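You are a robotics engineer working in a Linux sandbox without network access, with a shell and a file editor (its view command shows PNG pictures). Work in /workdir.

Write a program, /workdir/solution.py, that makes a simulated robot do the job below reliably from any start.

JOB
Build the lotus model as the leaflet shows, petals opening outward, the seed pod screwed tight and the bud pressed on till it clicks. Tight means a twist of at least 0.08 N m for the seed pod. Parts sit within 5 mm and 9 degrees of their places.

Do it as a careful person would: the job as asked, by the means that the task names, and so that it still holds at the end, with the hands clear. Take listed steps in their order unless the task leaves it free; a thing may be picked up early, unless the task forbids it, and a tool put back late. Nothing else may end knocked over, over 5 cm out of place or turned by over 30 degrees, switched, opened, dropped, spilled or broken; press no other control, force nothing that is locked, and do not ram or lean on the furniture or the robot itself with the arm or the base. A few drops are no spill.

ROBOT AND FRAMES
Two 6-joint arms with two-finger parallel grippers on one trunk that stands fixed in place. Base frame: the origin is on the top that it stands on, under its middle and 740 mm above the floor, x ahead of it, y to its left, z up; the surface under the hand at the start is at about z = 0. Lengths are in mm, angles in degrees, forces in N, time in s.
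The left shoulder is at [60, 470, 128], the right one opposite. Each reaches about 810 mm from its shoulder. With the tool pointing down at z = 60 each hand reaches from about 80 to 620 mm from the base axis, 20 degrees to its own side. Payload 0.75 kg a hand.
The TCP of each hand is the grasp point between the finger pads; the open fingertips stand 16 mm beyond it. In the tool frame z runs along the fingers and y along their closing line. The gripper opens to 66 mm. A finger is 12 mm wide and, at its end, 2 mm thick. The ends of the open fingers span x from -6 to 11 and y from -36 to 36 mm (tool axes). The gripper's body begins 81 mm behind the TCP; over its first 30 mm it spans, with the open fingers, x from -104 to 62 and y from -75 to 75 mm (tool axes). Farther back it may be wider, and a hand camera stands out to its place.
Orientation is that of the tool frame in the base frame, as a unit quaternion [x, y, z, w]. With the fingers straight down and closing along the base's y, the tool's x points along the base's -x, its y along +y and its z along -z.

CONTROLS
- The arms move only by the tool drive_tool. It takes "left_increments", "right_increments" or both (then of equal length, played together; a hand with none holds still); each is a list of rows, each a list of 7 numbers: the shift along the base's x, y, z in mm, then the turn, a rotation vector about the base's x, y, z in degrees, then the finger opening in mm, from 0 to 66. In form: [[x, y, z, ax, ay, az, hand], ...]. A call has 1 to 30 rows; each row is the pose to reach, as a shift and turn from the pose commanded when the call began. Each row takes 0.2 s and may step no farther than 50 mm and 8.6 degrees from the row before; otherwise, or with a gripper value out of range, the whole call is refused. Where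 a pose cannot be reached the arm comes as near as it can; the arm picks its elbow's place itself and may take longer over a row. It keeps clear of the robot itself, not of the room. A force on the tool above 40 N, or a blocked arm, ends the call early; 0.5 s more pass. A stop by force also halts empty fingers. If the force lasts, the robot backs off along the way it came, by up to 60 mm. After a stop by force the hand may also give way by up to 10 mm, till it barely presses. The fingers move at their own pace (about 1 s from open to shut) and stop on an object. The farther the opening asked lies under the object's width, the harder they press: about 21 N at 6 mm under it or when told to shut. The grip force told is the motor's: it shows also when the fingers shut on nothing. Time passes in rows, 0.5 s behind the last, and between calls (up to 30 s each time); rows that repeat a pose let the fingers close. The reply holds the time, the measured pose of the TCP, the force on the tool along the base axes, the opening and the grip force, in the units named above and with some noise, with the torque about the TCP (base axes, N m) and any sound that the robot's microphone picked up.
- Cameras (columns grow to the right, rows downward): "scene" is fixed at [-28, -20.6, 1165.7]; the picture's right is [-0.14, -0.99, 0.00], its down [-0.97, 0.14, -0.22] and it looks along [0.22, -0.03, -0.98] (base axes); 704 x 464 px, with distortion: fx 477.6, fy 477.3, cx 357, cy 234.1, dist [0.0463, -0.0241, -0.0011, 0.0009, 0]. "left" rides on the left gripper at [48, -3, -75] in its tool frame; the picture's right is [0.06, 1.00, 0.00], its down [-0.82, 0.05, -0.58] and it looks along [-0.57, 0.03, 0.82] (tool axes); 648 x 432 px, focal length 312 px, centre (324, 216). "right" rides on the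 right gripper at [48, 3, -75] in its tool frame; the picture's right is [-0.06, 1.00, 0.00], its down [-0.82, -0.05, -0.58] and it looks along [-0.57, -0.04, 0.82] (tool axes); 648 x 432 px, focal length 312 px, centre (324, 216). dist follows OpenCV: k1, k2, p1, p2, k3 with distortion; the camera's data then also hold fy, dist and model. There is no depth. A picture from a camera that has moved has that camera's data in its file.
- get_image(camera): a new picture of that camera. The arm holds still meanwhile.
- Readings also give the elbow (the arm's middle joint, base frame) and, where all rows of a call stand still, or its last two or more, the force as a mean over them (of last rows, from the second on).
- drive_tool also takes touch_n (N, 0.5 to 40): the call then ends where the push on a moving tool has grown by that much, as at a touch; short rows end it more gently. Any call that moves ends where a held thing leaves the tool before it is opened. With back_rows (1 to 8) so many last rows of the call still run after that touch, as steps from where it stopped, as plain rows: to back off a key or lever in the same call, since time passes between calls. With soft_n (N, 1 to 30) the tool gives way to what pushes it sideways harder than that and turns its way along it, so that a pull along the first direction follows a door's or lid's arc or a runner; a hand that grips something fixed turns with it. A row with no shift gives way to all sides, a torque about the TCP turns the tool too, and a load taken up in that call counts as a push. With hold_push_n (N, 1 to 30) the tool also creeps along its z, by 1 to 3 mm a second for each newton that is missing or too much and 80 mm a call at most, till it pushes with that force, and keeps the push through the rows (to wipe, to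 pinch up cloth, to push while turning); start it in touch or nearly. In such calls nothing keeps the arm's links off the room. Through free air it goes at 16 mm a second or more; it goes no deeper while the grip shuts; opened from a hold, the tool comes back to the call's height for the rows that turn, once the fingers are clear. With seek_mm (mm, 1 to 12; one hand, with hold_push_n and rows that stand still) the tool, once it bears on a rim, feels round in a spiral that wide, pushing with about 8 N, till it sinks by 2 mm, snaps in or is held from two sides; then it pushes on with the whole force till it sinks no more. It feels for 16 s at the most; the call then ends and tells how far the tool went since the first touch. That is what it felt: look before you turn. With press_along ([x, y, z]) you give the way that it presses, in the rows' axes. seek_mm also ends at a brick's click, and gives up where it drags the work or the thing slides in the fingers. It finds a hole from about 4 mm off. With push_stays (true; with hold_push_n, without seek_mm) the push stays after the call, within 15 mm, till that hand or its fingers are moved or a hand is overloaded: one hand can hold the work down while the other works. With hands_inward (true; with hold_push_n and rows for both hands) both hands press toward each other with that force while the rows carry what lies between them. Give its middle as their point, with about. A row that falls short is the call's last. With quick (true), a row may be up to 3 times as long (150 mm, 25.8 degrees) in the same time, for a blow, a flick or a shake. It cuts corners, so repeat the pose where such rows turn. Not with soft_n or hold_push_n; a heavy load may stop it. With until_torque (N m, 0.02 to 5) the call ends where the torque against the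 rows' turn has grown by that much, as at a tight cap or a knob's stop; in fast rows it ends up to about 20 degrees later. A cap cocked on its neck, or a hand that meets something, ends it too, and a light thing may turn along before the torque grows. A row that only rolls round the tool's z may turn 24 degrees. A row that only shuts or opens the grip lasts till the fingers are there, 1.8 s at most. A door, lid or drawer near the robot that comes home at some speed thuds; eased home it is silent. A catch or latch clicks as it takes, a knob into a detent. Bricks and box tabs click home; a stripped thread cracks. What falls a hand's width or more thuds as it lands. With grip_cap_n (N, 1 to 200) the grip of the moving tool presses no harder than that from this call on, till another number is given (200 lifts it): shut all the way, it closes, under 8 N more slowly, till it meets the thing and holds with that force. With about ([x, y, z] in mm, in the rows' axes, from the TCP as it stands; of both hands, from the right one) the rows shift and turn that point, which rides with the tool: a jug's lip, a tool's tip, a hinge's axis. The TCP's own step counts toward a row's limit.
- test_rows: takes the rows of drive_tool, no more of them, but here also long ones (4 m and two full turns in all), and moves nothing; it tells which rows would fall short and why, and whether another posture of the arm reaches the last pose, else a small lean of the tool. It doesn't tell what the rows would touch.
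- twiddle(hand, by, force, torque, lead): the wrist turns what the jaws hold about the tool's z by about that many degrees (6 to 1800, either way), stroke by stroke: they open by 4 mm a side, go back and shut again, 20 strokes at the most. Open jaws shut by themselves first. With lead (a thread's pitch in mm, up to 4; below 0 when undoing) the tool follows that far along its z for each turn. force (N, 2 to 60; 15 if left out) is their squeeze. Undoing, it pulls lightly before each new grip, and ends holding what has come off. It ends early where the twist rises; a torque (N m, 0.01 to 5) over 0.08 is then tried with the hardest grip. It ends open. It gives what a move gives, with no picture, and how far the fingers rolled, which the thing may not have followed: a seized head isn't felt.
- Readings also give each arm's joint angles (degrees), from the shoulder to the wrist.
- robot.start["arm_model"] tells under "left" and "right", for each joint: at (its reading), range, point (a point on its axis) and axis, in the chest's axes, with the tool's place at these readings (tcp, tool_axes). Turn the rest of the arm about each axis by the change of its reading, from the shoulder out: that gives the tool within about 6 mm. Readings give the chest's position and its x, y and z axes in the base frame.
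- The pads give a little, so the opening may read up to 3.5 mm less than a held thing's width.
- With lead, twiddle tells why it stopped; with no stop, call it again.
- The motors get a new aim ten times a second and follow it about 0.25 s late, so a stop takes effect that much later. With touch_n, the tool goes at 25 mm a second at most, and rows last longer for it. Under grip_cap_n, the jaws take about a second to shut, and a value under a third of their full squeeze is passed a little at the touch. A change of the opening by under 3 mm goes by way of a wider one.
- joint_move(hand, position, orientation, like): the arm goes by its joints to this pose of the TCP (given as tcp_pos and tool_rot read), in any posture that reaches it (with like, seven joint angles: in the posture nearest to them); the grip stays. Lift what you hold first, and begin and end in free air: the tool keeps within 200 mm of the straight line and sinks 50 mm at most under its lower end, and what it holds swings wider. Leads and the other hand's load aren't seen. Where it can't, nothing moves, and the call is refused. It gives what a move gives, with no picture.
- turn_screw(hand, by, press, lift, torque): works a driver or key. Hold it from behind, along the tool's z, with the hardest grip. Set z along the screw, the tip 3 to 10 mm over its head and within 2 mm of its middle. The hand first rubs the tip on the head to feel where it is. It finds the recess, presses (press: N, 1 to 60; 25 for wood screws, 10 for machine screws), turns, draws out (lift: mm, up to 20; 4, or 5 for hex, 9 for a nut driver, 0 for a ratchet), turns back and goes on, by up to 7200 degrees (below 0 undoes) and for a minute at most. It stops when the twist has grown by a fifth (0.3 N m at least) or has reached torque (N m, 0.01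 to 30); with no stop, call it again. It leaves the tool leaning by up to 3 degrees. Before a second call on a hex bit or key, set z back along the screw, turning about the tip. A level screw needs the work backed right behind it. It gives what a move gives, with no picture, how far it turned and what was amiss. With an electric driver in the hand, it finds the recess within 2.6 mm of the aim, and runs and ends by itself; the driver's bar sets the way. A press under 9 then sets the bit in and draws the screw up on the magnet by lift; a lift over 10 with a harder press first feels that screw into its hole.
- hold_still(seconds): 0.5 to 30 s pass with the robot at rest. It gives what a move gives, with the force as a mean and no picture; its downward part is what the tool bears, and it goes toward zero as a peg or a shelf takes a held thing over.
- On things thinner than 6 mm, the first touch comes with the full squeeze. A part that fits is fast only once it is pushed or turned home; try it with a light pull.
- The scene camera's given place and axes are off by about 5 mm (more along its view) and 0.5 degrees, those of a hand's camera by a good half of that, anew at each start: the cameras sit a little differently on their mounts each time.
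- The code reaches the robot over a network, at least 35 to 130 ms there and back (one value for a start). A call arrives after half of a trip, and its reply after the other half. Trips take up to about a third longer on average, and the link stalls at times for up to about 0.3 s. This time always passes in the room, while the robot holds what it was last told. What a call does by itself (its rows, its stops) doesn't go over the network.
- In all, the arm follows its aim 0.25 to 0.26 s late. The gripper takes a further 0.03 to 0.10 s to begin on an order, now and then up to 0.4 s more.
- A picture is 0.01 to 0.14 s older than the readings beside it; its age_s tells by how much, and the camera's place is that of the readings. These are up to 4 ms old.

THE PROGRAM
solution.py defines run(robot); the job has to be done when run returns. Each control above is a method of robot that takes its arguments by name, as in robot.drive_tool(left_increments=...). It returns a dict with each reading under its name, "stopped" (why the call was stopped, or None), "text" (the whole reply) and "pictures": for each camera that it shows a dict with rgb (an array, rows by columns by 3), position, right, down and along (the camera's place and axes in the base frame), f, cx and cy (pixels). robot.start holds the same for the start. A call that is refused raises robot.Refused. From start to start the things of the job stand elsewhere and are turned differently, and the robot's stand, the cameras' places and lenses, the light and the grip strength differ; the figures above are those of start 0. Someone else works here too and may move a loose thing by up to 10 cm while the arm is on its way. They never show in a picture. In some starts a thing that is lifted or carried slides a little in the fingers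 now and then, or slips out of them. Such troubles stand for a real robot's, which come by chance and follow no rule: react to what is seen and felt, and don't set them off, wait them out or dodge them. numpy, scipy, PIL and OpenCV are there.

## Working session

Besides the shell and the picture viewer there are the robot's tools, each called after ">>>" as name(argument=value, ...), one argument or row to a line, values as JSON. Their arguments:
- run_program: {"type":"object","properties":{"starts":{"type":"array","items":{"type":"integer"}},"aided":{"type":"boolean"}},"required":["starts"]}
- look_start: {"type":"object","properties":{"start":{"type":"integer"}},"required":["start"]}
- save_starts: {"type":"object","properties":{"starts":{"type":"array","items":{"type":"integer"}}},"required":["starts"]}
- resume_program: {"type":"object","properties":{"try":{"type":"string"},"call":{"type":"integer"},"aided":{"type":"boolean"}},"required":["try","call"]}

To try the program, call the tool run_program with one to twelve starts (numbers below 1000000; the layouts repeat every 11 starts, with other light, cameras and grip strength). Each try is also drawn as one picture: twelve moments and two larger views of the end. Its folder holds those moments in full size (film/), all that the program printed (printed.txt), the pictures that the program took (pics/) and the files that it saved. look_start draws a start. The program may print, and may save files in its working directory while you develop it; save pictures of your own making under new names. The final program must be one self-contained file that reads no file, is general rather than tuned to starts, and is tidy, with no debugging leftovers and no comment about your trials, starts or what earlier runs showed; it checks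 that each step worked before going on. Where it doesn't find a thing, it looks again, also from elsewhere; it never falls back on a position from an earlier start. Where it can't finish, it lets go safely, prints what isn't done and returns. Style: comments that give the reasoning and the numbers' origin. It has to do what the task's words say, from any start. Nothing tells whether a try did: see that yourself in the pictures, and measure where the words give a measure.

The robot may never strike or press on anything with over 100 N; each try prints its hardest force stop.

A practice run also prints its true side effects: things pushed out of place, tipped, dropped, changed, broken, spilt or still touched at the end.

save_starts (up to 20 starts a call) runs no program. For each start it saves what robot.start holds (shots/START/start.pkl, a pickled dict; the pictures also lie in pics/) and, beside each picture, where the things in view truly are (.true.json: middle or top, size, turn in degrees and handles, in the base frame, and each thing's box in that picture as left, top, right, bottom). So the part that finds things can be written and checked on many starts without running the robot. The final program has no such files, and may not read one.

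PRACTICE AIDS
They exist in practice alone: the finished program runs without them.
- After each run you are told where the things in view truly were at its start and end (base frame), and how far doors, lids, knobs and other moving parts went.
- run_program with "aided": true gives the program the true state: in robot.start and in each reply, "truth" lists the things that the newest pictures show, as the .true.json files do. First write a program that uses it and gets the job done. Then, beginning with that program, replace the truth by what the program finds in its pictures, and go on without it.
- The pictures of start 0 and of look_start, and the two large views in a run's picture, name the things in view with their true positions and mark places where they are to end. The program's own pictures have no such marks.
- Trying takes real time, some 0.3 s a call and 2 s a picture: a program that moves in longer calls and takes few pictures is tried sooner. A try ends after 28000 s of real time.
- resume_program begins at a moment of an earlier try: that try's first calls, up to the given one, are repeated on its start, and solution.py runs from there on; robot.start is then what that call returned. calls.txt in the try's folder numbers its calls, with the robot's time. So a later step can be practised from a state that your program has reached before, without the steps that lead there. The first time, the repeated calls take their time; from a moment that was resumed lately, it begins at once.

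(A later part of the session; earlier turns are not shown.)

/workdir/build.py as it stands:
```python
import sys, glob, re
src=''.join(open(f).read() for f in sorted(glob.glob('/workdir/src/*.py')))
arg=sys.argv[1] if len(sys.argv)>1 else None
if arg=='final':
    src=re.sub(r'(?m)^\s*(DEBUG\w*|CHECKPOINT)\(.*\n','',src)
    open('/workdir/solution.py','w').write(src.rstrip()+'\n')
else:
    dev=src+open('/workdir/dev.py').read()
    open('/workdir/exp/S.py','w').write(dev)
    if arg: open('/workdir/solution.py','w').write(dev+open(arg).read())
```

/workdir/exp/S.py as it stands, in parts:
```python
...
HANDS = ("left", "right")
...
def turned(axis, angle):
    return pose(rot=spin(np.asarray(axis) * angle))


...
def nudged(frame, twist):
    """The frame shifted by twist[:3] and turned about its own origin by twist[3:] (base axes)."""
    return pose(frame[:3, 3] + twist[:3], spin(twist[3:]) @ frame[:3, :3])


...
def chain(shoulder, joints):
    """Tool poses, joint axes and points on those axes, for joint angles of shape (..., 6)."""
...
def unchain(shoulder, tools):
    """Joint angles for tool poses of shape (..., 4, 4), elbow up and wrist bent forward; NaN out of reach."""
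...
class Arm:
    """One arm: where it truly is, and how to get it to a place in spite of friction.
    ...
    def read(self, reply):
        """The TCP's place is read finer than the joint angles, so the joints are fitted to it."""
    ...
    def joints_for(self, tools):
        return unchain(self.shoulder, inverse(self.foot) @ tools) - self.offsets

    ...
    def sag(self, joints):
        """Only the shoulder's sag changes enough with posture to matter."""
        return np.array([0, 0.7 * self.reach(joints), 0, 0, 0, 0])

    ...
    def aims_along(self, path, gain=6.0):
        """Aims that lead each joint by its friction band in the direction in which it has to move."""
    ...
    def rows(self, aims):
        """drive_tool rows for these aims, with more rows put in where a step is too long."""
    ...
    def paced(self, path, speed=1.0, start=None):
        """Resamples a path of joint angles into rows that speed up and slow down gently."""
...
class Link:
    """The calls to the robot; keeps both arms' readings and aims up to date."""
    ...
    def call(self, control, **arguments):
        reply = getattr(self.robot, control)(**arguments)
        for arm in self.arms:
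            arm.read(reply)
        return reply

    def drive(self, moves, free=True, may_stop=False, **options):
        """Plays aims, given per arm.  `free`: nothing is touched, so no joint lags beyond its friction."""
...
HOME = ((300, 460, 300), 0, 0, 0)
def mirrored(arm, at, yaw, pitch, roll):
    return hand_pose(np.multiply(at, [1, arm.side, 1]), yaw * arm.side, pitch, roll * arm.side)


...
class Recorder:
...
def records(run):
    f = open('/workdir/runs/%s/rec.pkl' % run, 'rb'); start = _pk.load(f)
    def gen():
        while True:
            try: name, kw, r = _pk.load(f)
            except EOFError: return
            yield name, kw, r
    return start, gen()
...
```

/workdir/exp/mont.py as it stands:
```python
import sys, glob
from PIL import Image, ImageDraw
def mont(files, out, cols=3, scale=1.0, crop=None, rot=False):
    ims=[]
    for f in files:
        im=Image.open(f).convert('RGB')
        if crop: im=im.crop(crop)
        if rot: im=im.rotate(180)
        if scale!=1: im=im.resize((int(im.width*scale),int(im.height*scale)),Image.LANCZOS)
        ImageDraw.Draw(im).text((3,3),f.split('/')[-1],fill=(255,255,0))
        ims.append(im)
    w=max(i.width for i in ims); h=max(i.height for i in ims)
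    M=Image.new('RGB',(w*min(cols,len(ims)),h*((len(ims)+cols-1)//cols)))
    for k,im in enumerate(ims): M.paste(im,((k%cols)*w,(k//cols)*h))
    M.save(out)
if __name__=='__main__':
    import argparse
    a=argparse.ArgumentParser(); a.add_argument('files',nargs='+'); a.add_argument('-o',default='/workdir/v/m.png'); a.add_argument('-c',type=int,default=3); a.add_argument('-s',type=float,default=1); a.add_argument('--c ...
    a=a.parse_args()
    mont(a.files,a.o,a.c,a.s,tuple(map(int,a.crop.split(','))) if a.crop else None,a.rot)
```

View /workdir/runs/011_start27/film.png

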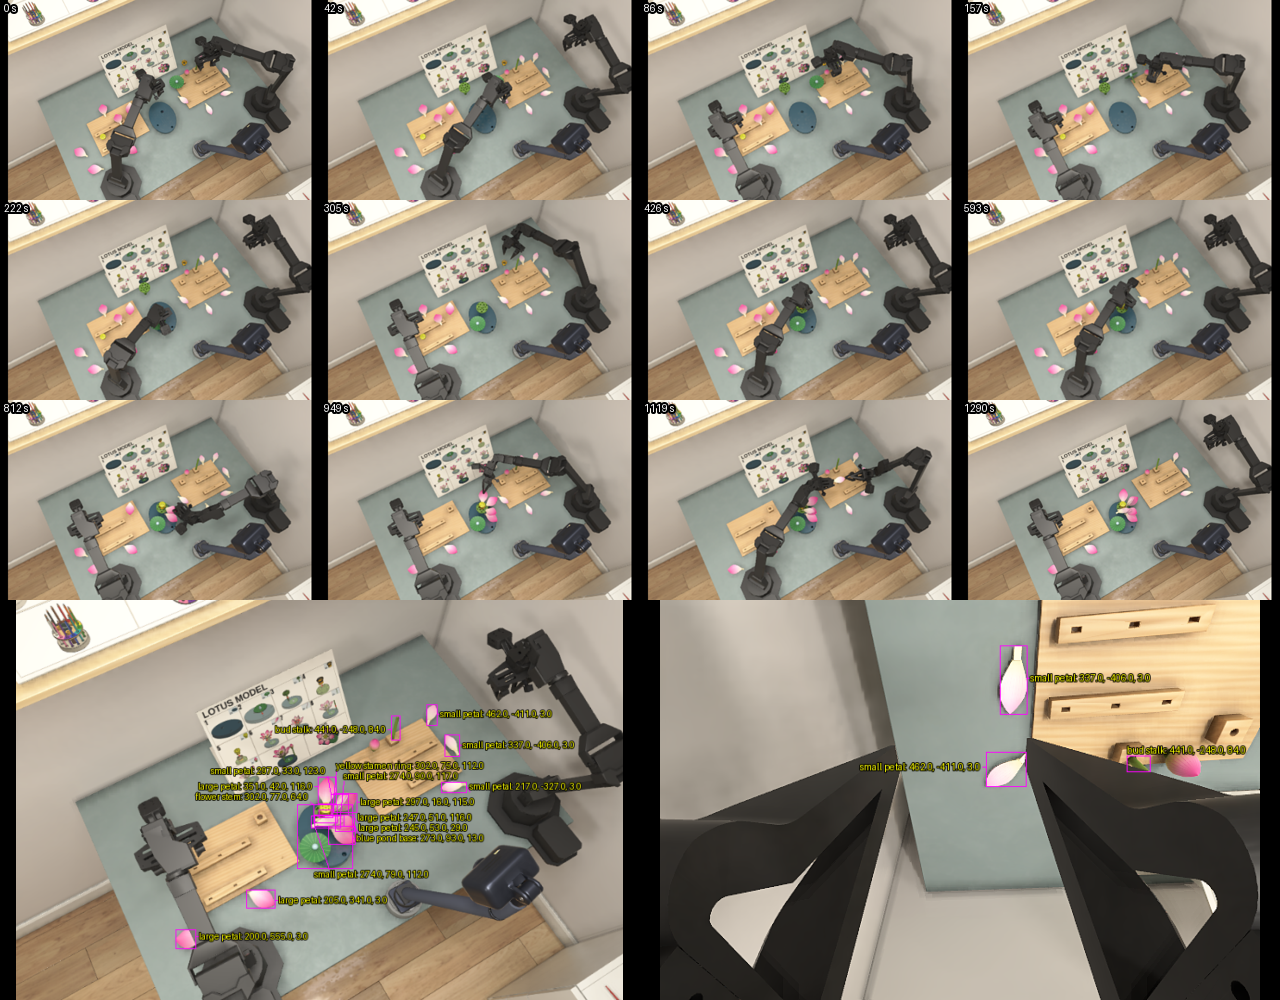

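```bash
cd /workdir; for s in 24 27; do echo == $s; grep -v 'sight\|^right_\|^left_\|^chest\|at grasp\|^  File\|^    \S\|stroke\|next' runs/011_start$s/printed.txt | awk '{ if ($3=="watch") print $1,$3,$4,$5; else print }' | cut -c1-130 | sed -n '3,400p' | awk 'BEGIN{ORS=""} {gsub(/  +/," "); if ($2=="watch") print " [w " $3 " " $4 "]"; else print "\n" $0}' | tail -n +$([ $s = 24 ] && echo 1 || echo 1); echo; done
```

```text
== 24

 63 104 stock leaflet [622, -35, 135] 0.39 left tray [356, 248, 15] 0.69 right tray [359, -322, 15] 0.68 base [312, -24, 14] 0.
 63 104 plan right [ 442. -250. 43.] round 0 0 0 cost=0.0 brushed=0
 73 147 gripped round 0 0 0 opening=16.6 width=17.3 [w 0.77 0.99]
 88 165 peck [0. 0.] 3.82 above=[ 1.07 -1.09 19.94] felt=[ 0.31 0.07 16.53] [w 0.76 0.37]
 89 165 TROUBLE the base is not where it was where=watch:1790 < enter:1819 < run:1874 < _lenient:2128 < mount:1965 [w 0.76 1.00]
 112 205 peck [0. 0.] 0.77 above=[ 0.27 -0.13 23.21] felt=[ 0.57 -0.7 17.41] [w 0.78 0.40]
 113 205 TROUBLE the base is not where it was where=watch:1790 < enter:1819 < run:1874 < _lenient:2128 < mount:1965 [w 0.76 1.00]
 136 244 peck [0. 0.] 3.41 above=[-0.85 1.06 21.61] felt=[-0.54 0.17 16.9 ] [w 0.83 0.42]
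 138 246 pressed 2 [-0.11 -0.51 0.5 ] [ 0.5 2.9 10.5] [w 0.78 0.74]
 142 250 left [ 0.01 -0.27 0.43] [ 0.08 -0.85 0.6 ]
 142 250 plan left [187. -20. 59.] round 0 15 0 cost=0.18 brushed=0
 148 264 gripped round 0 15 0 opening=14.7 width=15.8 [w 0.68 0.85]
 162 282 peck [0. 0.] 0.99 above=[-0.19 0.31 21.51] felt=[-0.46 0.02 14.71] [w 0.78 0.74]
 164 284 pressed 2 [1.52 0.31 0.89] [ 5.5 -7.3 13.1] [w 0.85 0.81]
 168 289 left [-0.99 -0.17 0.48] [-0.12 -0.02 -0.19]
 168 289 plan right [ 103. -208. 13.] round 0 15 0 cost=0.35 brushed=0
 174 302 gripped round 0 15 0 opening=31.8 width=35.6 [w 0.67 0.89]
 189 320 peck [0. 0.] 4.35 above=[-1.73 -0.08 14.52] felt=[ 0.41 -0.77 9.42] [w 0.73 0.86]
 191 322 pressed 2 [ 0.39 -0.23 0.63] [-3.9 -5.7 4.5] [w 0.79 0.88]
 195 327 left [-0.42 -0.43 0.83] [ 0.03 -0.43 -1.41]
 195 327 plan left [324. 452. 17.] round 0 0 0 cost=0.33 brushed=0
 205 342 gripped round 0 0 0 opening=30.6 width=31.7 [w 0.68 0.75]
 215 355 peck [0. 0.] 0.77 above=[0. 0.31 9.82] felt=[-0.27 0.37 6.41] [w 0.89 0.69] [w 0.84 0.88] [w 0.85 0.89] [w 0.75 0.89] [w 0.74 0.90] [w 0.52 0.91] [w 0.59 0.90] [w 0.68 0.92]
 294 557 reply drive_tool stopped in row 15 (left hand): the torque grew by the amount asked; the commanded pose is now the m
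 295 569 twiddle 05.6]
fingers rolled: 5.0
stopped: the twist at the wrist rose to the torque asked for [w 0.90 0.80]
 300 575 left [ 0.21 -1.31 1.51] [ -4.19 -0.13 -21.46]
 300 575 plan left [434. 389. 12.] across 0.55 1 -15 1 8 cost=6.3 brushed=0
 306 591 gripped across 0.55 1 -15 1 8 opening=48.9 width=50.2
 316 610 gripped flat 1 0 opening=4.0 width=3 [w 0.71 0.81]
 331 631 peck [0. 0.] 0.96 above=[ 0.2 0.31 13.85] felt=[-2.21 2.77 13.22] [w 0.74 0.72] [w 0.74 0.77]
 339 639 peck [-0.25 -0.25] 3.52 above=[-0.25 -1.67 13.65] felt=[0.24 2.03 8.3 ] [w 0.75 0.71]
 341 640 pressed 2 [0.58 3.69 2.57] [ 2.2 -0.4 6.7]
 342 642 pressed 4 [-0.02 4.92 2.77] [ 3.7 -2.3 8.1]
 343 643 pressed 7 [-0.21 7.67 2.3 ] [ 4.2 -2.7 11.2] [w 0.51 0.72]
 347 648 left [1.18 8.09 0.18] [ 2.4 -2.67 -5.63]
 347 648 NOT SEATED
 347 648 plan left [291. 118. 12.] across 0.55 1 -15 1 8 cost=6.52 brushed=0
 356 665 gripped across 0.55 1 -15 1 8 opening=49.0 width=50.2
 368 683 gripped flat -1 0 opening=4.1 width=3 [w 0.71 0.70]
 382 702 peck [0. 0.] 0.86 above=[ 0.11 -0.34 13.87] felt=[-1.12 1.35 6.43] [w 0.86 0.62]
 384 704 pressed 2 [-1.11 -1.01 1.41] [-1.7 3.7 7.3]
 385 705 pressed 4 [-0.77 -2.39 0.72] [-2. 3.1 8.9] [w 0.37 0.65]
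 389 710 TROUBLE the large petal is not where it was where=watch:1790 < run:1877 < _lenient:2128 < mount:1965 < build:1983
 400 732 plan left [167. 285. 4.] across 0.55 1 -15 1 8 cost=6.59 brushed=0
 405 742 gripped across 0.55 1 -15 1 8 opening=48.7 width=50.2
 419 762 gripped flat -1 0 opening=4.4 width=3 [w 0.57 0.53]
 436 784 peck [0. 0.] 2.96 above=[-1.08 0.39 11.79] felt=[-0.56 0.67 11.68] [w 0.74 0.47] [w 0.76 0.42]
 444 792 peck [ 0.25 -0.25] 5.31 above=[-1.17 -1.85 15.64] felt=[-1.01 -3.22 11.73] [w 0.76 0.42] [w 0.78 0.42]
 452 799 peck [0.5 0. ] 2.24 above=[ 1.08 -0.26 16.77] felt=[-0.19 -2.41 13.93] [w 0.79 0.39]
 453 799 TROUBLE the flower stem is not where it was where=watch:1790 < enter:1819 < run:1874 < _lenient:2128 < mount:1965
Traceback (most recent call last):
S.Lost: the flower stem is not where it was

During handling of the above exception, another exception occurred:

Traceback (most recent call last):
Refused: row 1 steps farther than a row can; nothing moved
 454 802 END ['stem', 'large', 'large', 'small', 'small', 'small', 'stalk', 'bud'] cpu=56.97 mb=245
== 27

 63 106 stock leaflet [618, 58, 133] 0.31 right tray [358, -221, 14] 0.60 left tray [353, 348, 15] 0.67 base [276, 95, 13] 0.69
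 63 106 plan right [417. -81. 42.] round 0 30 0 cost=1.26 brushed=0
 71 148 gripped round 0 30 0 opening=16.4 width=17.3
 84 166 plan right [466. -81. 29.] round 1 -90 0 cost=6.84 brushed=0
 95 180 gripped round 1 -90 0 opening=6.7 width=7.8
 106 198 gripped round 0 0 0 opening=16.6 width=17.3 [w 0.77 0.99]
 126 231 peck [0. 0.] 4.29 above=[ 1.35 -1.05 22.17] felt=[ 0.53 -0.61 16.07] [w 0.79 0.55]
 128 233 pressed 2 [ 0.78 -0.31 -0.37] [-0.2 -2.7 4.2] [w 0.79 0.73]
 132 237 left [ 0.77 -0.41 -0.05] [ 0.36 -0.32 1.08]
 132 237 plan left [465. 108. 59.] round 0 15 0 cost=0.18 brushed=0
 142 254 gripped round 0 15 0 opening=14.9 width=15.8 [w 0.84 0.94]
 155 273 peck [0. 0.] 2.59 above=[-0.3 0.98 24.19] felt=[-0.45 -0.62 19.1 ] [w 0.83 0.59] [w 0.85 0.73]
 162 279 peck [ 0. -0.25] 0.94 above=[ 0.22 -0.44 21.56] felt=[ 0.89 -0.88 18.57] [w 0.85 0.77] [w 0.84 0.77]
 170 286 peck [-0.5 -0.25] 1.17 above=[-0.34 0.19 22.46] felt=[ 0.16 -0.34 15.18] [w 0.85 0.70]
 172 289 pressed 2 [-0.2 -0.27 0.71] [-4.8 8.5 3.9] [w 0.91 0.89]
 176 293 left [-0.35 0.02 0.47] [0.26 0.18 0.56]
 176 293 plan right [ 527. -206. 13.] round 0 30 0 cost=1.02 brushed=0
 188 315 gripped round 0 30 0 opening=33.0 width=35.6 [w 0.65 0.87]
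 204 336 peck [0. 0.] 2.33 above=[ 0.87 -0.33 14.89] felt=[-0.06 1.07 11.79] [w 0.69 0.89]
 206 338 pressed 2 [-1.02 0. 0.69] [0.2 5.2 6.5] [w 0.73 0.89]
 210 342 left [-0.03 -0.89 1.1 ] [ 0.18 -0.09 -0.72]
 210 342 plan left [335. 445. 24.] round 0 0 0 cost=0.0 brushed=0
 216 354 gripped round 0 0 0 opening=30.5 width=31.7 [w 0.82 0.84]
 229 370 peck [0. 0.] 2.01 above=[-0.63 0.49 10.26] felt=[-0.46 1.33 6.29] [w 0.90 0.89] [w 0.92 0.89] [w 0.84 0.85] [w 0.86 0.87] [w 0.80 0.84] [w 0.83 0.85] [w 0.79 0.82] [w 0.79 0.83]
 313 579 reply drive_tool stopped in row 18 (left hand): the torque grew by the amount asked; the commanded pose is now the m
 314 592 twiddle 07.4]
fingers rolled: 13.0
stopped: the twist at the wrist rose to the torque asked for [w 0.92 0.86]
 319 598 left [-0.81 0.65 0.9 ] [ -0.04 -1.31 -44.93]
 319 598 plan left [388. 324. 22.] across 0.55 1 0 1 8 cost=6.31 brushed=0
 324 608 gripped across 0.55 1 0 1 8 opening=48.1 width=50.2
 339 633 gripped flat -1 0 opening=4.6 width=3 [w 0.72 0.72]
 355 656 peck [0. 0.] 0.79 above=[ 0.23 0.22 14.43] felt=[-0.41 -0.04 8.36] [w 0.80 0.73]
 357 657 pressed 2 [ 0.26 -2.64 1.03] [-3.3 0. 9.2] [w 0.34 0.65]
 361 662 TROUBLE the large petal is not where it was where=watch:1790 < run:1877 < _lenient:2128 < mount:1965 < build:1983
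 372 684 plan left [489. 377. 7.] across 0.55 1 0 1 8 cost=6.25 brushed=0
 381 700 gripped across 0.55 1 0 1 8 opening=48.7 width=50.2
 395 724 gripped flat -1 0 opening=4.2 width=3 [w 0.71 0.61]
 411 746 peck [0. 0.] 4.4 above=[ 0.95 1.53 11.05] felt=[-0.67 -0.04 11.27] [w 0.70 0.59] [w 0.70 0.55]
 419 754 peck [-0.25 -0.25] 0.99 above=[-0.16 0.1 13.51] felt=[-1.41 -0.83 13.13] [w 0.69 0.56] [w 0.73 0.56]
 427 761 peck [ 0.25 -0.5 ] 2.11 above=[-0.09 -0.04 16.61] felt=[-1. 0.86 12.97] [w 0.72 0.56] [w 0.72 0.54]
 435 769 peck [-1. 0.25] 2.22 above=[-1.09 -0.31 16.71] felt=[-2.44 -0.67 13.41] [w 0.72 0.63] [w 0.73 0.63]
 443 776 peck [ 0.75 -0.75] 3.26 above=[ 0.26 -1.77 17.73] felt=[-0.03 -1.63 11.55] [w 0.77 0.65] [w 0.69 0.66]
 449 782 peck [1. 0.] 0.95 above=[ 1.35 -0.06 14.92] felt=[ 1.14 -1.22 11.2 ] [w 0.80 0.66] [w 0.80 0.68]
 456 788 peck [-0.5 1. ] 0.59 above=[-0.59 0.91 13.99] felt=[-0.82 -0.99 12.97] [w 0.72 0.67] [w 0.80 0.69]
 464 795 peck [-0.75 -1.25] 4.38 above=[-1.28 -2.92 14.51] felt=[-2.07 -3.61 13.87] [w 0.77 0.62] [w 0.68 0.69]
 472 803 peck [-0.75 -0.75] 1.09 above=[-0.85 -1.16 14.33] felt=[-0.42 -2.55 12.77] [w 0.76 0.67] [w 0.76 0.68]
 475 804 TROUBLE the large petal would not go in where=enter:1825 < run:1874 < _lenient:2128 < mount:1965 < build:1983 [w 0.70 0.73]
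 486 816 peck [0. 0.] 4.33 above=[ 1.07 1.05 10.19] felt=[ 1. -0.01 5.29] [w 0.83 0.72]
 488 818 pressed 2 [ 1.63 -0.53 1.63] [-1.3 2.6 7.7]
 489 819 pressed 4 [ 0.48 -0.66 1.82] [-2.5 0.2 9. ]
 490 821 pressed 7 [-0.51 -1.48 2.17] [-3.1 -0.5 10.2] [w 0.58 0.72]
 494 825 left [ 2.27 -4.2 1.34] [ 0.65 -1.71 5.41]
 494 825 NOT SEATED
 494 825 plan left [413. 237. 32.] across 0.55 -1 0 1 8 cost=6.38 brushed=0
 503 842 gripped across 0.55 -1 0 1 8 opening=48.6 width=50.2
 513 859 gripped flat 1 0 opening=4.3 width=3 [w 0.71 0.60]
 529 879 peck [0. 0.] 3.5 above=[-1.34 -0.49 15.75] felt=[ 1.42 -1.65 7.37] [w 0.80 0.59]
 531 881 pressed 2 [1.23 0.58 1.23] [ 1.9 -0.2 5.7]
 532 882 pressed 4 [0.95 0.88 0.91] [1.9 1.4 8.2] [w 0.51 0.55]
 536 887 left [0.51 0.05 1.13] [-0.15 0.94 -1.68]
 536 887 plan left [321. 593. 3.] across 0.55 1 -15 1 8 cost=6.56 brushed=0
 546 903 gripped across 0.55 1 -15 1 8 opening=49.0 width=50.2
 559 924 gripped flat 1 15 opening=4.1 width=3 [w 0.77 0.55]
 575 945 peck [0. 0.] 0.86 above=[ 0.04 -0.02 15.36] felt=[-0.16 -1.25 2.77] [w 0.89 0.60]
 577 947 pressed 2 [1.46 0.11 1.28] [-5.2 -7.2 5.4]
 578 948 pressed 4 [2.37 1.17 0.24] [5. 0.6 9.3] [w 0.83 0.69]
 582 953 left [0.56 0.13 1.96] [ 2.36 3.52 -1.58]
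 582 953 plan right [ 492. -320. 7.] across 0.55 1 -15 1 5 cost=7.49 brushed=0
 592 969 gripped across 0.55 1 -15 1 5 opening=31.7 width=32.95
 608 994 gripped flat 1 0 opening=3.0 width=3 [w 0.53 0.84]
 627 1022 peck [0. 0.] 1.29 above=[-0.41 0.07 13.22] felt=[ 0.49 1.41 11.35] [w 0.54 0.86]
 629 1023 pressed 2 [-1.13 2.35 8.25] [-2.1 -5. 15.5]
 630 1025 pressed 4 [-2.19 5.24 7.27] [-1.8 -6.8 18.4]
 631 1027 pressed 7 [-2.77 10.59 5.42] [-2.1 -5.3 17.9] [w 0.10 0.74]
 635 1031 TROUBLE the small petal is not where it was where=watch:1790 < run:1877 < _lenient:2128 < mount:1965 < build:1983
 645 1050 plan right [315. -69. 11.] across 0.55 1 15 1 8 cost=13.07 brushed=0
 656 1073 gripped across 0.55 1 15 1 8 opening=31.5 width=32.95
 672 1103 gripped end 180 0 opening=2.8 width=3.4
 687 1127 gripped flat 1 0 opening=3.2 width=3 [w 0.62 0.69]
 707 1156 peck [0. 0.] 2.36 above=[ 0.79 -0.46 12.64] felt=[-1.75 1. 7.58] [w 0.62 0.65]
 709 1158 pressed 2 [-0.69 4.65 6.48] [ 3.3 6.5 14. ]
 710 1160 pressed 4 [-4.48 3.67 7.05] [ 0.3 -1.1 20. ]
 711 1161 pressed 7 [-6.64 3.26 7.66] [-1.9 -4.2 21.9] [w 0.11 0.36]
 715 1166 TROUBLE the small petal is not where it was where=watch:1790 < run:1877 < _lenient:2128 < mount:1965 < build:1983
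 726 1187 plan right [ 191. -170. 4.] across 0.55 1 -15 1 5 cost=8.4 brushed=0
 737 1210 gripped across 0.55 1 -15 1 5 opening=32.0 width=32.95
 753 1232 gripped flat 1 0 opening=3.2 width=3 [w 0.58 0.70]
 770 1261 peck [0. 0.] 3.79 above=[-0.82 1.28 14.28] felt=[-0.72 0.54 7.72] [w 0.64 0.81]
 772 1263 pressed 2 [-1.2 -0.84 -0.6 ] [-0.3 -7.9 7.8] [w 0.24 0.52]
 776 1267 TROUBLE the small petal is not where it was where=watch:1790 < run:1877 < _lenient:2128 < mount:1965 < build:1983
 787 1290 END ['small', 'small', 'small', 'stalk', 'bud'] cpu=75.33 mb=241
```

```bash
cd /workdir; python3 exp/mont.py runs/011_start22/dv/0339* runs/011_start22/dv/0345* runs/011_start22/dv/0352* runs/011_start22/dv/0396* runs/011_start22/dv/0439_sight_stem* runs/011_start22/dv/0329_sight_large_r* -o v/a.png -c 2 -s 0.62
```

```text
(no output)
```

View /workdir/v/a.png

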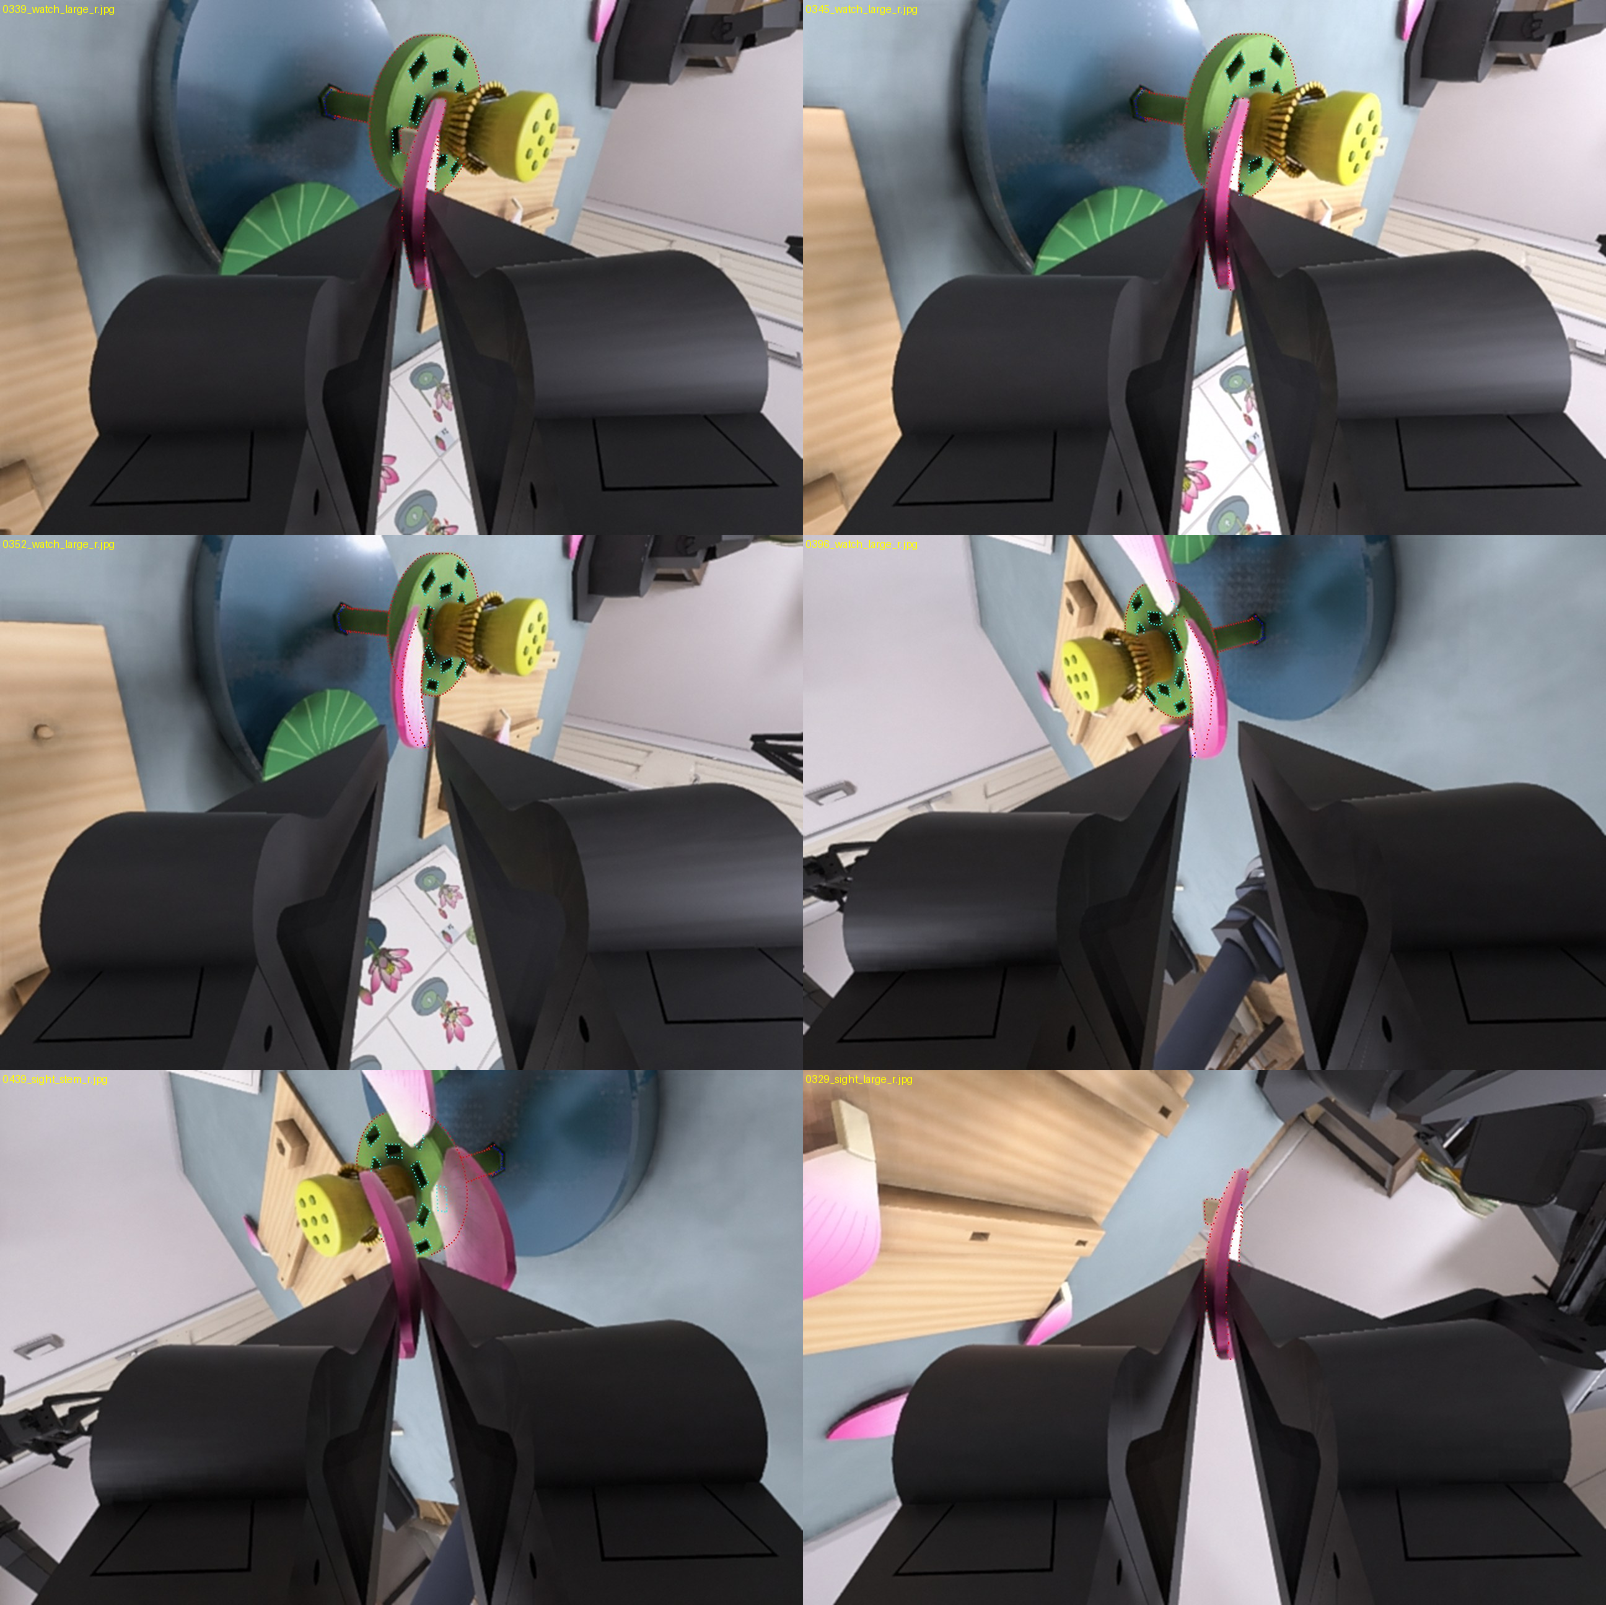

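```bash
cd /workdir/exp; cat > an8.py <<'EOF'
from g0 import *
class L: pass
def series(run):
    """per drive call and hand: exact commanded joints of all rows, measured joints before and after"""
    st,g=records(run); link=L(); link.robot=L(); link.robot.start=st; arms=[Arm(link,h) for h in HANDS]; out=[]
    cmd={a:chain(a.shoulder,a.joints)[0] for a in arms}; ep={a:0 for a in arms}
    for n,(name,kw,r) in enumerate(g,1):
        if 'left_tcp_pos' not in r: continue
        for a in arms:
            j0=a.joints.copy(); a.read(r); rows=kw.get(a.name+'_increments')
            if rows:
                Ts=np.array([cmd[a]]+[nudged(cmd[a],np.array(x[:6])) for x in rows]); cmd[a]=Ts[-1]
                out.append(dict(n=n,hand=a.name,aims=unchain(a.shoulder,Ts),j0=j0,j1=a.joints.copy(),F=a.force,t=r['time'],gap=rows[-1][6],ep=ep[a],stop=r['stopped']))
            if (r['stopped'] and (rows or kw.get('hand')==a.name)) or kw.get('hand')==a.name: cmd[a]=chain(a.shoulder,a.joints)[0]; ep[a]+=1
    return out
if __name__=='__main__':
    S_=series(sys.argv[1]); lo,hi=int(sys.argv[2]),int(sys.argv[3])
    f=lambda v:' '.join('%5.2f'%x for x in v)
    for s in S_:
        if lo<=s['n']<=hi: print('%3d %s %2d'%(s['n'],s['hand'][0],len(s['aims'])-1),'dA',f(s['aims'][-1]-s['aims'][0]),'| dJ',f(s['j1']-s['j0']),'| lag',f(s['aims'][-1]-s['j1']))
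EOF
export OMP_NUM_THREADS=1; python3 an8.py 011_start22 72 147 | cut -c1-150
```

```text
 73 r  2 dA -0.07 -0.68  0.79 -0.29 -0.58  0.78 | dJ -0.07  0.04  0.05 -0.12 -0.16  0.32 | lag -0.00  0.22 -0.37 -0.46 -0.21  0.47
 74 r  5 dA  0.14  1.93  2.34  0.11 -3.62  0.31 | dJ  0.00  1.22  2.34 -0.00 -3.50  0.30 | lag  0.14  0.93 -0.37 -0.35 -0.34  0.48
 76 r  2 dA -0.00  0.45 -0.01  0.00 -0.22  0.34 | dJ -0.02  0.54  0.17  0.00 -0.46  0.40 | lag  0.16  0.84 -0.55 -0.35 -0.10  0.41
 77 r  2 dA  0.00 -1.95  0.04  0.24 -0.03 -0.42 | dJ  0.01  0.00  0.03  0.16 -0.11 -0.11 | lag  0.15 -1.11 -0.54 -0.28 -0.02  0.10
 78 r  2 dA  0.00 -0.19  0.00 -0.00 -0.00 -0.32 | dJ -0.01 -0.09  0.05  0.03 -0.20 -0.38 | lag  0.16 -1.21 -0.59 -0.31  0.17  0.16
 79 r  2 dA  0.00 -0.21  0.00 -0.25  0.23  0.40 | dJ  0.03 -0.13  0.04  0.01  0.02  0.03 | lag  0.14 -1.29 -0.62 -0.57  0.38  0.53
 80 r  4 dA -0.01  2.35  0.76 -0.14 -1.23  0.23 | dJ -0.00  0.02  0.62 -0.21 -0.81  0.38 | lag  0.13  1.03 -0.48 -0.50 -0.03  0.38
 82 r  3 dA -0.00 -2.62 -0.86 -0.02  1.13  0.03 | dJ -0.02 -0.37 -0.16 -0.01  0.51  0.01 | lag  0.15 -1.23 -1.18 -0.52  0.58  0.40
 84 r  2 dA -0.00  0.00 -0.01  0.28 -0.58  1.07 | dJ  0.01 -0.05 -0.36  0.03  0.08  0.98 | lag  0.13 -1.18 -0.83 -0.27 -0.08  0.49
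 85 r  2 dA -0.00  1.92 -0.01  0.01  0.73  0.18 | dJ -0.02  0.03 -0.04  0.07  0.36  0.40 | lag  0.15  0.72 -0.80 -0.33  0.30  0.28
 86 r  2 dA -0.00  0.16  0.00  0.00 -0.00 -0.36 | dJ  0.01  0.01  0.01  0.00 -0.00  0.00 | lag  0.14  0.87 -0.80 -0.33  0.30 -0.08
 87 r  2 dA  0.00  0.14  0.00 -0.00 -0.00 -0.39 | dJ -0.10  0.20  0.04  0.32  0.10 -0.80 | lag  0.24  0.80 -0.85 -0.65  0.20  0.33
 88 r  5 dA  0.11  0.93  0.32 -0.36 -0.94  0.49 | dJ  0.02  0.82  0.15 -0.33 -0.86  0.09 | lag  0.33  0.91 -0.67 -0.68  0.11  0.72
 90 r  7 dA -0.08  1.43  1.70  0.11 -3.28 -0.57 | dJ -0.03  1.27  1.46  0.02 -2.82  0.02 | lag  0.27  1.08 -0.43 -0.59 -0.35  0.14
 91 r  1 dA -0.15 -1.15 -0.49  0.05  0.55  0.10 | dJ -0.00 -0.01 -0.03 -0.01  0.08 -0.12 | lag  0.12 -0.06 -0.89 -0.53  0.12  0.36
 92 r  2 dA  0.00  0.00  0.00  0.00  0.00  0.00 | dJ -0.01 -0.02  0.02 -0.00 -0.06 -0.00 | lag  0.13 -0.04 -0.91 -0.52  0.18  0.36
 93 r  9 dA -0.19 -4.42 -5.33 -0.15  8.76 -0.05 | dJ -0.18 -3.34 -4.85 -0.10  8.51  0.03 | lag  0.12 -1.12 -1.39 -0.58  0.43  0.28
 95 r 12 dA -54.79 -28.67 -3.05 -0.30 31.85 19.74 | dJ -55.03 -28.72 -4.47 -0.42 32.44 19.26 | lag  0.36 -1.07  0.03 -0.46 -0.16  0.77
 96 l 17 dA -57.14 55.29 -45.47 14.94 -4.98 -115.71 | dJ -57.52 56.03 -45.85 15.45 -3.54 -115.73 | lag  0.03 -0.85  0.92 -0.54 -1.57 -0.37
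 98 l  6 dA  0.87 -2.98  5.76 -0.48 -4.71 -0.40 | dJ  0.48 -0.59  4.72 -0.28 -4.20 -0.63 | lag  0.41 -3.25  1.96 -0.74 -2.08 -0.14
 99 l  2 dA -0.00  0.00 -0.02  0.57  0.71  0.28 | dJ -0.02 -0.20  0.43  0.48 -0.05  0.06 | lag  0.43 -3.04  1.52 -0.65 -1.32  0.07
100 l  6 dA  0.85 -0.68  5.92 -0.63 -5.83 -0.32 | dJ  0.73 -0.77  5.92 -0.44 -5.46 -0.41 | lag  0.56 -2.95  1.52 -0.84 -1.69  0.16
101 l  2 dA  0.00  0.00  0.00  0.00  0.00  0.00 | dJ  0.03 -0.06  0.02 -0.05  0.13  0.02 | lag  0.53 -2.89  1.50 -0.79 -1.82  0.14
102 l  7 dA  0.02 -0.68 -5.29  0.25  5.87  1.20 | dJ  0.11 -0.63 -4.29  0.07  5.29  1.41 | lag  0.43 -2.95  0.50 -0.60 -1.24 -0.08
104 l 13 dA -10.30  7.77 -15.52 -6.61 -0.94 57.31 | dJ -10.03  5.38 -15.69 -6.09 -1.42 56.79 | lag  0.16 -0.56  0.67 -1.13 -0.76  0.45
105 l 12 dA -11.49  5.31 -4.47 -4.76 -10.73 55.56 | dJ -11.25  4.62 -3.04 -5.61 -11.91 55.81 | lag -0.08  0.13 -0.77 -0.28  0.41  0.20
107 l  4 dA -0.03 -2.63  2.81  0.22 -1.68  0.22 | dJ -0.01 -0.11  2.58 -0.10 -1.72  0.39 | lag -0.09 -2.39 -0.54  0.04  0.45  0.03
108 l  5 dA -0.01 -2.19  4.80  0.34 -4.16 -0.49 | dJ  0.00 -2.22  4.62  0.41 -3.87 -0.09 | lag -0.10 -2.36 -0.36 -0.03  0.16 -0.37
110 l  2 dA -0.00 -0.01  0.64  0.01 -0.61 -1.29 | dJ -0.00 -0.06  0.61  0.10 -0.72 -1.30 | lag -0.10 -2.31 -0.32 -0.12  0.26 -0.36
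111 l  2 dA  0.00  0.00 -0.00 -0.28  0.49  0.96 | dJ -0.03 -0.09  0.40 -0.19 -0.09  0.21 | lag -0.08 -2.22 -0.73 -0.21  0.84  0.39
112 l  2 dA -0.00  0.00 -0.00 -0.00 -0.59  0.96 | dJ  0.01 -0.26  0.41 -0.11 -0.62  0.90 | lag -0.09 -1.96 -1.14 -0.10  0.87  0.45
113 l  2 dA  0.00  0.00 -0.00 -0.00  0.18  0.74 | dJ  0.00 -0.03 -0.01  0.11  0.02  0.90 | lag -0.10 -1.93 -1.13 -0.21  1.03  0.29
114 l  5 dA -0.04  1.90  1.40  0.33 -1.10 -1.40 | dJ -0.02 -0.01  0.87  0.09 -0.63 -0.73 | lag -0.11 -0.03 -0.60  0.03  0.57 -0.37
116 l  3 dA  0.01 -0.25 -1.30 -0.04  1.22  0.75 | dJ -0.04 -0.03 -0.26 -0.08  0.66  0.21 | lag -0.05 -0.24 -1.64  0.06  1.13  0.17
118 l  2 dA -0.00  0.02 -0.61  0.00  0.36 -0.27 | dJ -0.00  0.03 -1.12  0.06  0.95  0.08 | lag -0.05 -0.25 -1.13  0.01  0.53 -0.18
119 l  2 dA -0.00 -0.02  0.58  0.01 -0.58 -0.79 | dJ  0.00 -0.01  0.02  0.03 -0.38 -0.41 | lag -0.06 -0.27 -0.57 -0.02  0.33 -0.56
120 l  2 dA -0.00 -0.01  0.33  0.00 -0.01 -0.68 | dJ -0.01  0.01  0.29  0.20 -0.01 -1.08 | lag -0.05 -0.29 -0.53 -0.21  0.33 -0.16
121 l  2 dA  0.00  0.00 -0.00 -0.19  0.00  0.50 | dJ  0.02 -0.00  0.03 -0.49  0.01  0.40 | lag -0.06 -0.29 -0.56  0.09  0.32 -0.06
122 l  5 dA  0.17  0.50  0.53  0.21 -0.67  0.19 | dJ  0.00  0.00  0.96  0.19 -1.13  0.00 | lag  0.11  0.20 -0.99  0.12  0.78  0.13
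124 l  3 dA  0.00 -0.41 -0.99 -0.07  0.80 -0.16 | dJ  0.02  0.00 -0.29  0.05  0.70 -0.01 | lag  0.09 -0.21 -1.69 -0.01  0.88 -0.02
126 l  2 dA  0.00  0.01 -0.31 -0.01  0.01  0.75 | dJ -0.00  0.03 -0.45  0.15  0.23  0.43 | lag  0.09 -0.23 -1.54 -0.17  0.66  0.30
127 l  2 dA -0.00 -0.00  0.00  0.01 -0.00 -1.17 | dJ  0.03  0.00 -0.46 -0.03  0.19 -0.63 | lag  0.06 -0.23 -1.09 -0.13  0.47 -0.25
128 l  2 dA -0.00 -0.01  0.27  0.01 -0.01 -0.54 | dJ  0.01  0.03  0.13 -0.20 -0.28 -0.19 | lag  0.05 -0.27 -0.95  0.08  0.74 -0.59
129 l  2 dA  0.00 -0.00 -0.00 -0.01  0.49  1.43 | dJ  0.03  0.01 -0.03  0.11  0.47  0.40 | lag  0.02 -0.28 -0.92 -0.04  0.76  0.45
130 l  5 dA -0.15  0.38  0.82 -0.20 -1.31  0.30 | dJ -0.00 -0.01  0.41  0.00 -0.79  0.51 | lag -0.13  0.11 -0.52 -0.24  0.24  0.23
132 l  3 dA  0.03 -0.23 -1.92  0.06  1.47  0.20 | dJ -0.03  0.03 -1.62 -0.03  1.27  0.18 | lag -0.07 -0.15 -0.82 -0.15  0.45  0.25
134 l  2 dA -0.00  0.74  0.03 -0.20 -0.01 -0.27 | dJ -0.04  0.20  0.19 -0.00 -0.29  0.01 | lag -0.04  0.40 -0.98 -0.35  0.73 -0.04
135 l  2 dA  0.00 -0.02  1.05 -0.01 -0.75 -1.12 | dJ  0.01  0.02  1.43 -0.19 -0.99 -0.91 | lag -0.05  0.36 -1.36 -0.16  0.97 -0.25
136 l  2 dA -0.00 -2.44  0.03  0.01 -0.01  1.44 | dJ  0.02 -0.03  0.01  0.02  0.35  0.89 | lag -0.07 -2.05 -1.34 -0.17  0.60  0.30
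137 l  2 dA  0.00  0.01 -0.45 -0.00  0.00 -0.52 | dJ  0.00 -0.09 -0.15 -0.20 -0.06  0.10 | lag -0.07 -1.95 -1.64  0.02  0.67 -0.32
138 l  4 dA  0.16  2.59 -0.06  0.17 -0.43 -0.51 | dJ  0.01  0.17 -0.40  0.29 -0.50 -0.77 | lag  0.08  0.47 -1.31 -0.10  0.74 -0.05
140 l  3 dA  0.00 -0.31 -1.21 -0.04  1.04  0.02 | dJ -0.02  0.22 -0.87  0.09  0.72  0.00 | lag  0.10 -0.06 -1.64 -0.23  1.06 -0.03
142 l  2 dA  0.00  0.00 -0.00  0.00  0.77  0.26 | dJ -0.00  0.01 -0.31  0.02  0.69 -0.04 | lag  0.10 -0.07 -1.34 -0.25  1.14  0.26
143 l  2 dA  0.00 -0.02  0.73  0.00 -0.02  0.16 | dJ  0.04 -0.02  0.29 -0.31  0.12  0.52 | lag  0.06 -0.07 -0.90  0.06  1.00 -0.10
144 l  2 dA -0.00  0.00 -0.00  0.19 -0.00  0.00 | dJ  0.00  0.02  0.03  0.34  0.40 -0.00 | lag  0.06 -0.09 -0.92 -0.09  0.60 -0.10
145 l  2 dA  0.00 -0.00  0.00 -0.00 -0.46 -1.24 | dJ -0.01  0.01  0.05 -0.01 -0.35 -0.86 | lag  0.06 -0.10 -0.97 -0.08  0.50 -0.47
146 l  5 dA  0.16 -0.49  1.64 -0.43 -1.63  1.13 | dJ  0.05 -0.00  1.54 -0.32 -1.68  0.47 | lag  0.17 -0.59 -0.87 -0.18  0.55  0.19
```

```bash
cd /workdir; cat > exp/e9.py <<'EOF'
def run(robot):
    robot = Recorder(robot); link = Link(robot); arms = link.arms; rng = np.random.default_rng(1); log = []
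    link.drive({a: a.aims_along(a.paced([np.r_[a.joints[0], a.joints_for(mirrored(a, *HOME))[1:5], a.joints[5]], a.joints_for(mirrored(a, *HOME))])) for a in arms})
    B = np.array([0.15, 1.0, 0.55, 0.2, 0.35, 0.2])
    for P, place in enumerate((((400, 150, 230), -40, 0, 0), ((260, 170, 240), 20, 0, 0))):
        goal = {a: a.joints_for(mirrored(a, *place) @ turned(X, 45 * P * a.side)) for a in arms}
        link.drive({a: a.aims_along(a.paced([goal[a]])) for a in arms}, free=False)
        C = {a: goal[a] - a.sag(goal[a]) for a in arms}
        def go(tag, ds, **k):
            link.drive({a: [C[a] + d for d in ds] for a in arms}, free=False, **k); note(tag, ds)
        def note(tag, ds=None): log.append((P, tag, ds, [a.joints - goal[a] for a in arms]))
        note('in')
        for t in (.5, .5, .5, 3, 3): link.call('hold_still', seconds=t); note('still')
        d0 = {a: a.aim.copy() for a in arms}
        for k in range(6): link.drive({a: [d0[a] + np.eye(6)[5] * (k % 2 - .5) * 2] for a in arms}, free=False); note('j5')
        go('pre', [-3 * B] * 3)
        for s in list(np.arange(-3, 3, .25)) + list(np.arange(3, -3.1, -.25)): go('stair', [s * B])
        for sign in (1, -1):
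            for k in range(7):
                t = rng.normal(size=6) * .3; go('approach%d' % sign, [t - sign * (B + 2.5)] * 3 + [t + sign * (B - 2.5 * (1 - f)) for f in (.25, .5, .75, 1, 1)] + [t] * 2)
        for per in (1, 2):
            for k in range(9):
                t = rng.normal(size=6) * .4; n = 20 // per
                go('degauss%d' % per, [t + B * (-1) ** i * (2.4 - 2.0 * i / n) for i in range(n) for _ in range(per)] + [t])
        for amp in (1.2, 1.6, 2, 2.5, 3, 4):
            for sign in (1, -1):
                go('reset', [B * (-1) ** i * (2.4 - 2.0 * i / 10) for i in range(10) for _ in range(2)] + [0 * B]); go('pulse', [sign * amp * B, 0 * B])
    _pk.dump(log, open('log.pkl', 'wb'))
EOF
python3 build.py exp/e9.py
```

```text
(no output)
```

>>> run_program(
  starts=[22,24],
)

```text
start 22: the program ran to its end; ended at 565 s after 297 calls; force stops 0; side effects: none; picture: runs/012_start22/film.png
truly, at the start (base frame, mm): blue pond base middle [216.0, -109.0, 13.0], turned 16.0 degrees; flower stem middle [363.0, 83.0, 70.0], turned -90.0 degrees; large petal middle [179.0, 48.0, 7.0], turned 43.0 degrees; large petal middle [496.0, 258.0, 3.0], turned -68.0 degrees; large petal middle [315.0, 163.0, 25.0], turned -19.0 degrees; large petal middle [420.0, 359.0, 3.0], turned 1.0 degrees; large petal middle [55.0, 322.0, 3.0], turned 43.0 degrees; large petal middle [149.0, 143.0, 3.0], turned 65.0 degrees; small petal middle [394.0, -452.0, 10.0], turned -171.0 degrees; small petal middle [450.0, -350.0, 3.0], turned 29.0 degrees; small petal middle [226.0, -535.0, 5.0], turned 142.0 degrees; small petal middle [292.0, -498.0, 19.0], turned -112.0 degrees; small petal middle [282.0, -593.0, 3.0], turned -42.0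 degrees; small petal middle [356.0, -573.0, 3.0], turned 142.0 degrees; yellow stamen ring middle [300.0, -332.0, 20.0], turned 25.0 degrees; bud stalk middle [391.0, -395.0, 84.0], turned -90.0 degrees
truly, at the end (base frame, mm): blue pond base middle [216.0, -109.0, 13.0], turned 16.0 degrees; flower stem middle [363.0, 83.0, 70.0], turned -90.0 degrees; large petal middle [179.0, 48.0, 7.0], turned 43.0 degrees; large petal middle [496.0, 258.0, 3.0], turned -68.0 degrees; large petal middle [315.0, 163.0, 25.0], turned -19.0 degrees; large petal middle [420.0, 359.0, 3.0], turned 1.0 degrees; large petal middle [55.0, 322.0, 3.0], turned 43.0 degrees; large petal middle [149.0, 143.0, 3.0], turned 65.0 degrees; small petal middle [450.0, -350.0, 3.0], turned 29.0 degrees; small petal middle [226.0, -535.0, 5.0], turned 142.0 degrees; small petal middle [292.0, -498.0, 19.0], turned -112.0 degrees; small petal middle [282.0, -593.0, 3.0], turned -42.0 degrees; small petal middle [356.0, -573.0, 3.0], turned 142.0 degrees; yellow stamen ring middle [300.0, -332.0, 20.0], turned 25.0 degrees; round lotus leaf middle [130.0, -313.0, 33.0], turned 150.0 degrees; seed pod middle [369.0, -87.0, 16.0], turned 71.0 degrees

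start 24: the program ran to its end; ended at 560 s after 297 calls; force stops 0; side effects: none; picture: runs/012_start24/film.png
truly, at the start (base frame, mm): blue pond base middle [307.0, -27.0, 13.0], turned -90.0 degrees; flower stem middle [183.0, -22.0, 58.0], turned -92.0 degrees; large petal middle [177.0, 359.0, 3.0], turned -17.0 degrees; large petal middle [287.0, 116.0, 11.0], turned -115.0 degrees; large petal middle [124.0, 161.0, 3.0], turned -10.0 degrees; large petal middle [432.0, 385.0, 11.0], turned 118.0 degrees; large petal middle [480.0, 97.0, 3.0], turned 93.0 degrees; large petal middle [164.0, 284.0, 3.0], turned -166.0 degrees; small petal middle [341.0, -516.0, 3.0], turned 82.0 degrees; small petal middle [288.0, -189.0, 11.0], turned -81.0 degrees; small petal middle [206.0, -460.0, 3.0], turned 85.0 degrees; small petal middle [278.0, -494.0, 3.0], turned -4.0 degrees; small petal middle [399.0, -358.0, 11.0], turned 87.0 degrees; small petal middle [492.0, -396.0, 7.0], turned -176.0 degrees; yellow stamen ring middle [98.0, -210.0, 12.0], turned -4.0 degrees; bud stalk middle [441.0, -345.0, 84.0], turned -90.0 degrees
truly, at the end (base frame, mm): blue pond base middle [307.0, -27.0, 13.0], turned -90.0 degrees; flower stem middle [183.0, -22.0, 58.0], turned -92.0 degrees; large petal middle [177.0, 359.0, 3.0], turned -17.0 degrees; large petal middle [287.0, 116.0, 11.0], turned -115.0 degrees; large petal middle [124.0, 161.0, 3.0], turned -10.0 degrees; large petal middle [432.0, 385.0, 11.0], turned 118.0 degrees; large petal middle [480.0, 97.0, 3.0], turned 93.0 degrees; large petal middle [164.0, 284.0, 3.0], turned -166.0 degrees; small petal middle [288.0, -189.0, 11.0], turned -81.0 degrees; small petal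 middle [206.0, -460.0, 3.0], turned 85.0 degrees; small petal middle [278.0, -494.0, 3.0], turned -4.0 degrees; small petal middle [399.0, -358.0, 11.0], turned 87.0 degrees; yellow stamen ring middle [98.0, -210.0, 12.0], turned -4.0 degrees; bud stalk middle [441.0, -345.0, 84.0], turned -90.0 degrees; round lotus leaf middle [436.0, -254.0, 41.0], turned -136.0 degrees; seed pod middle [323.0, 449.0, 16.0], turned -13.0 degrees
```

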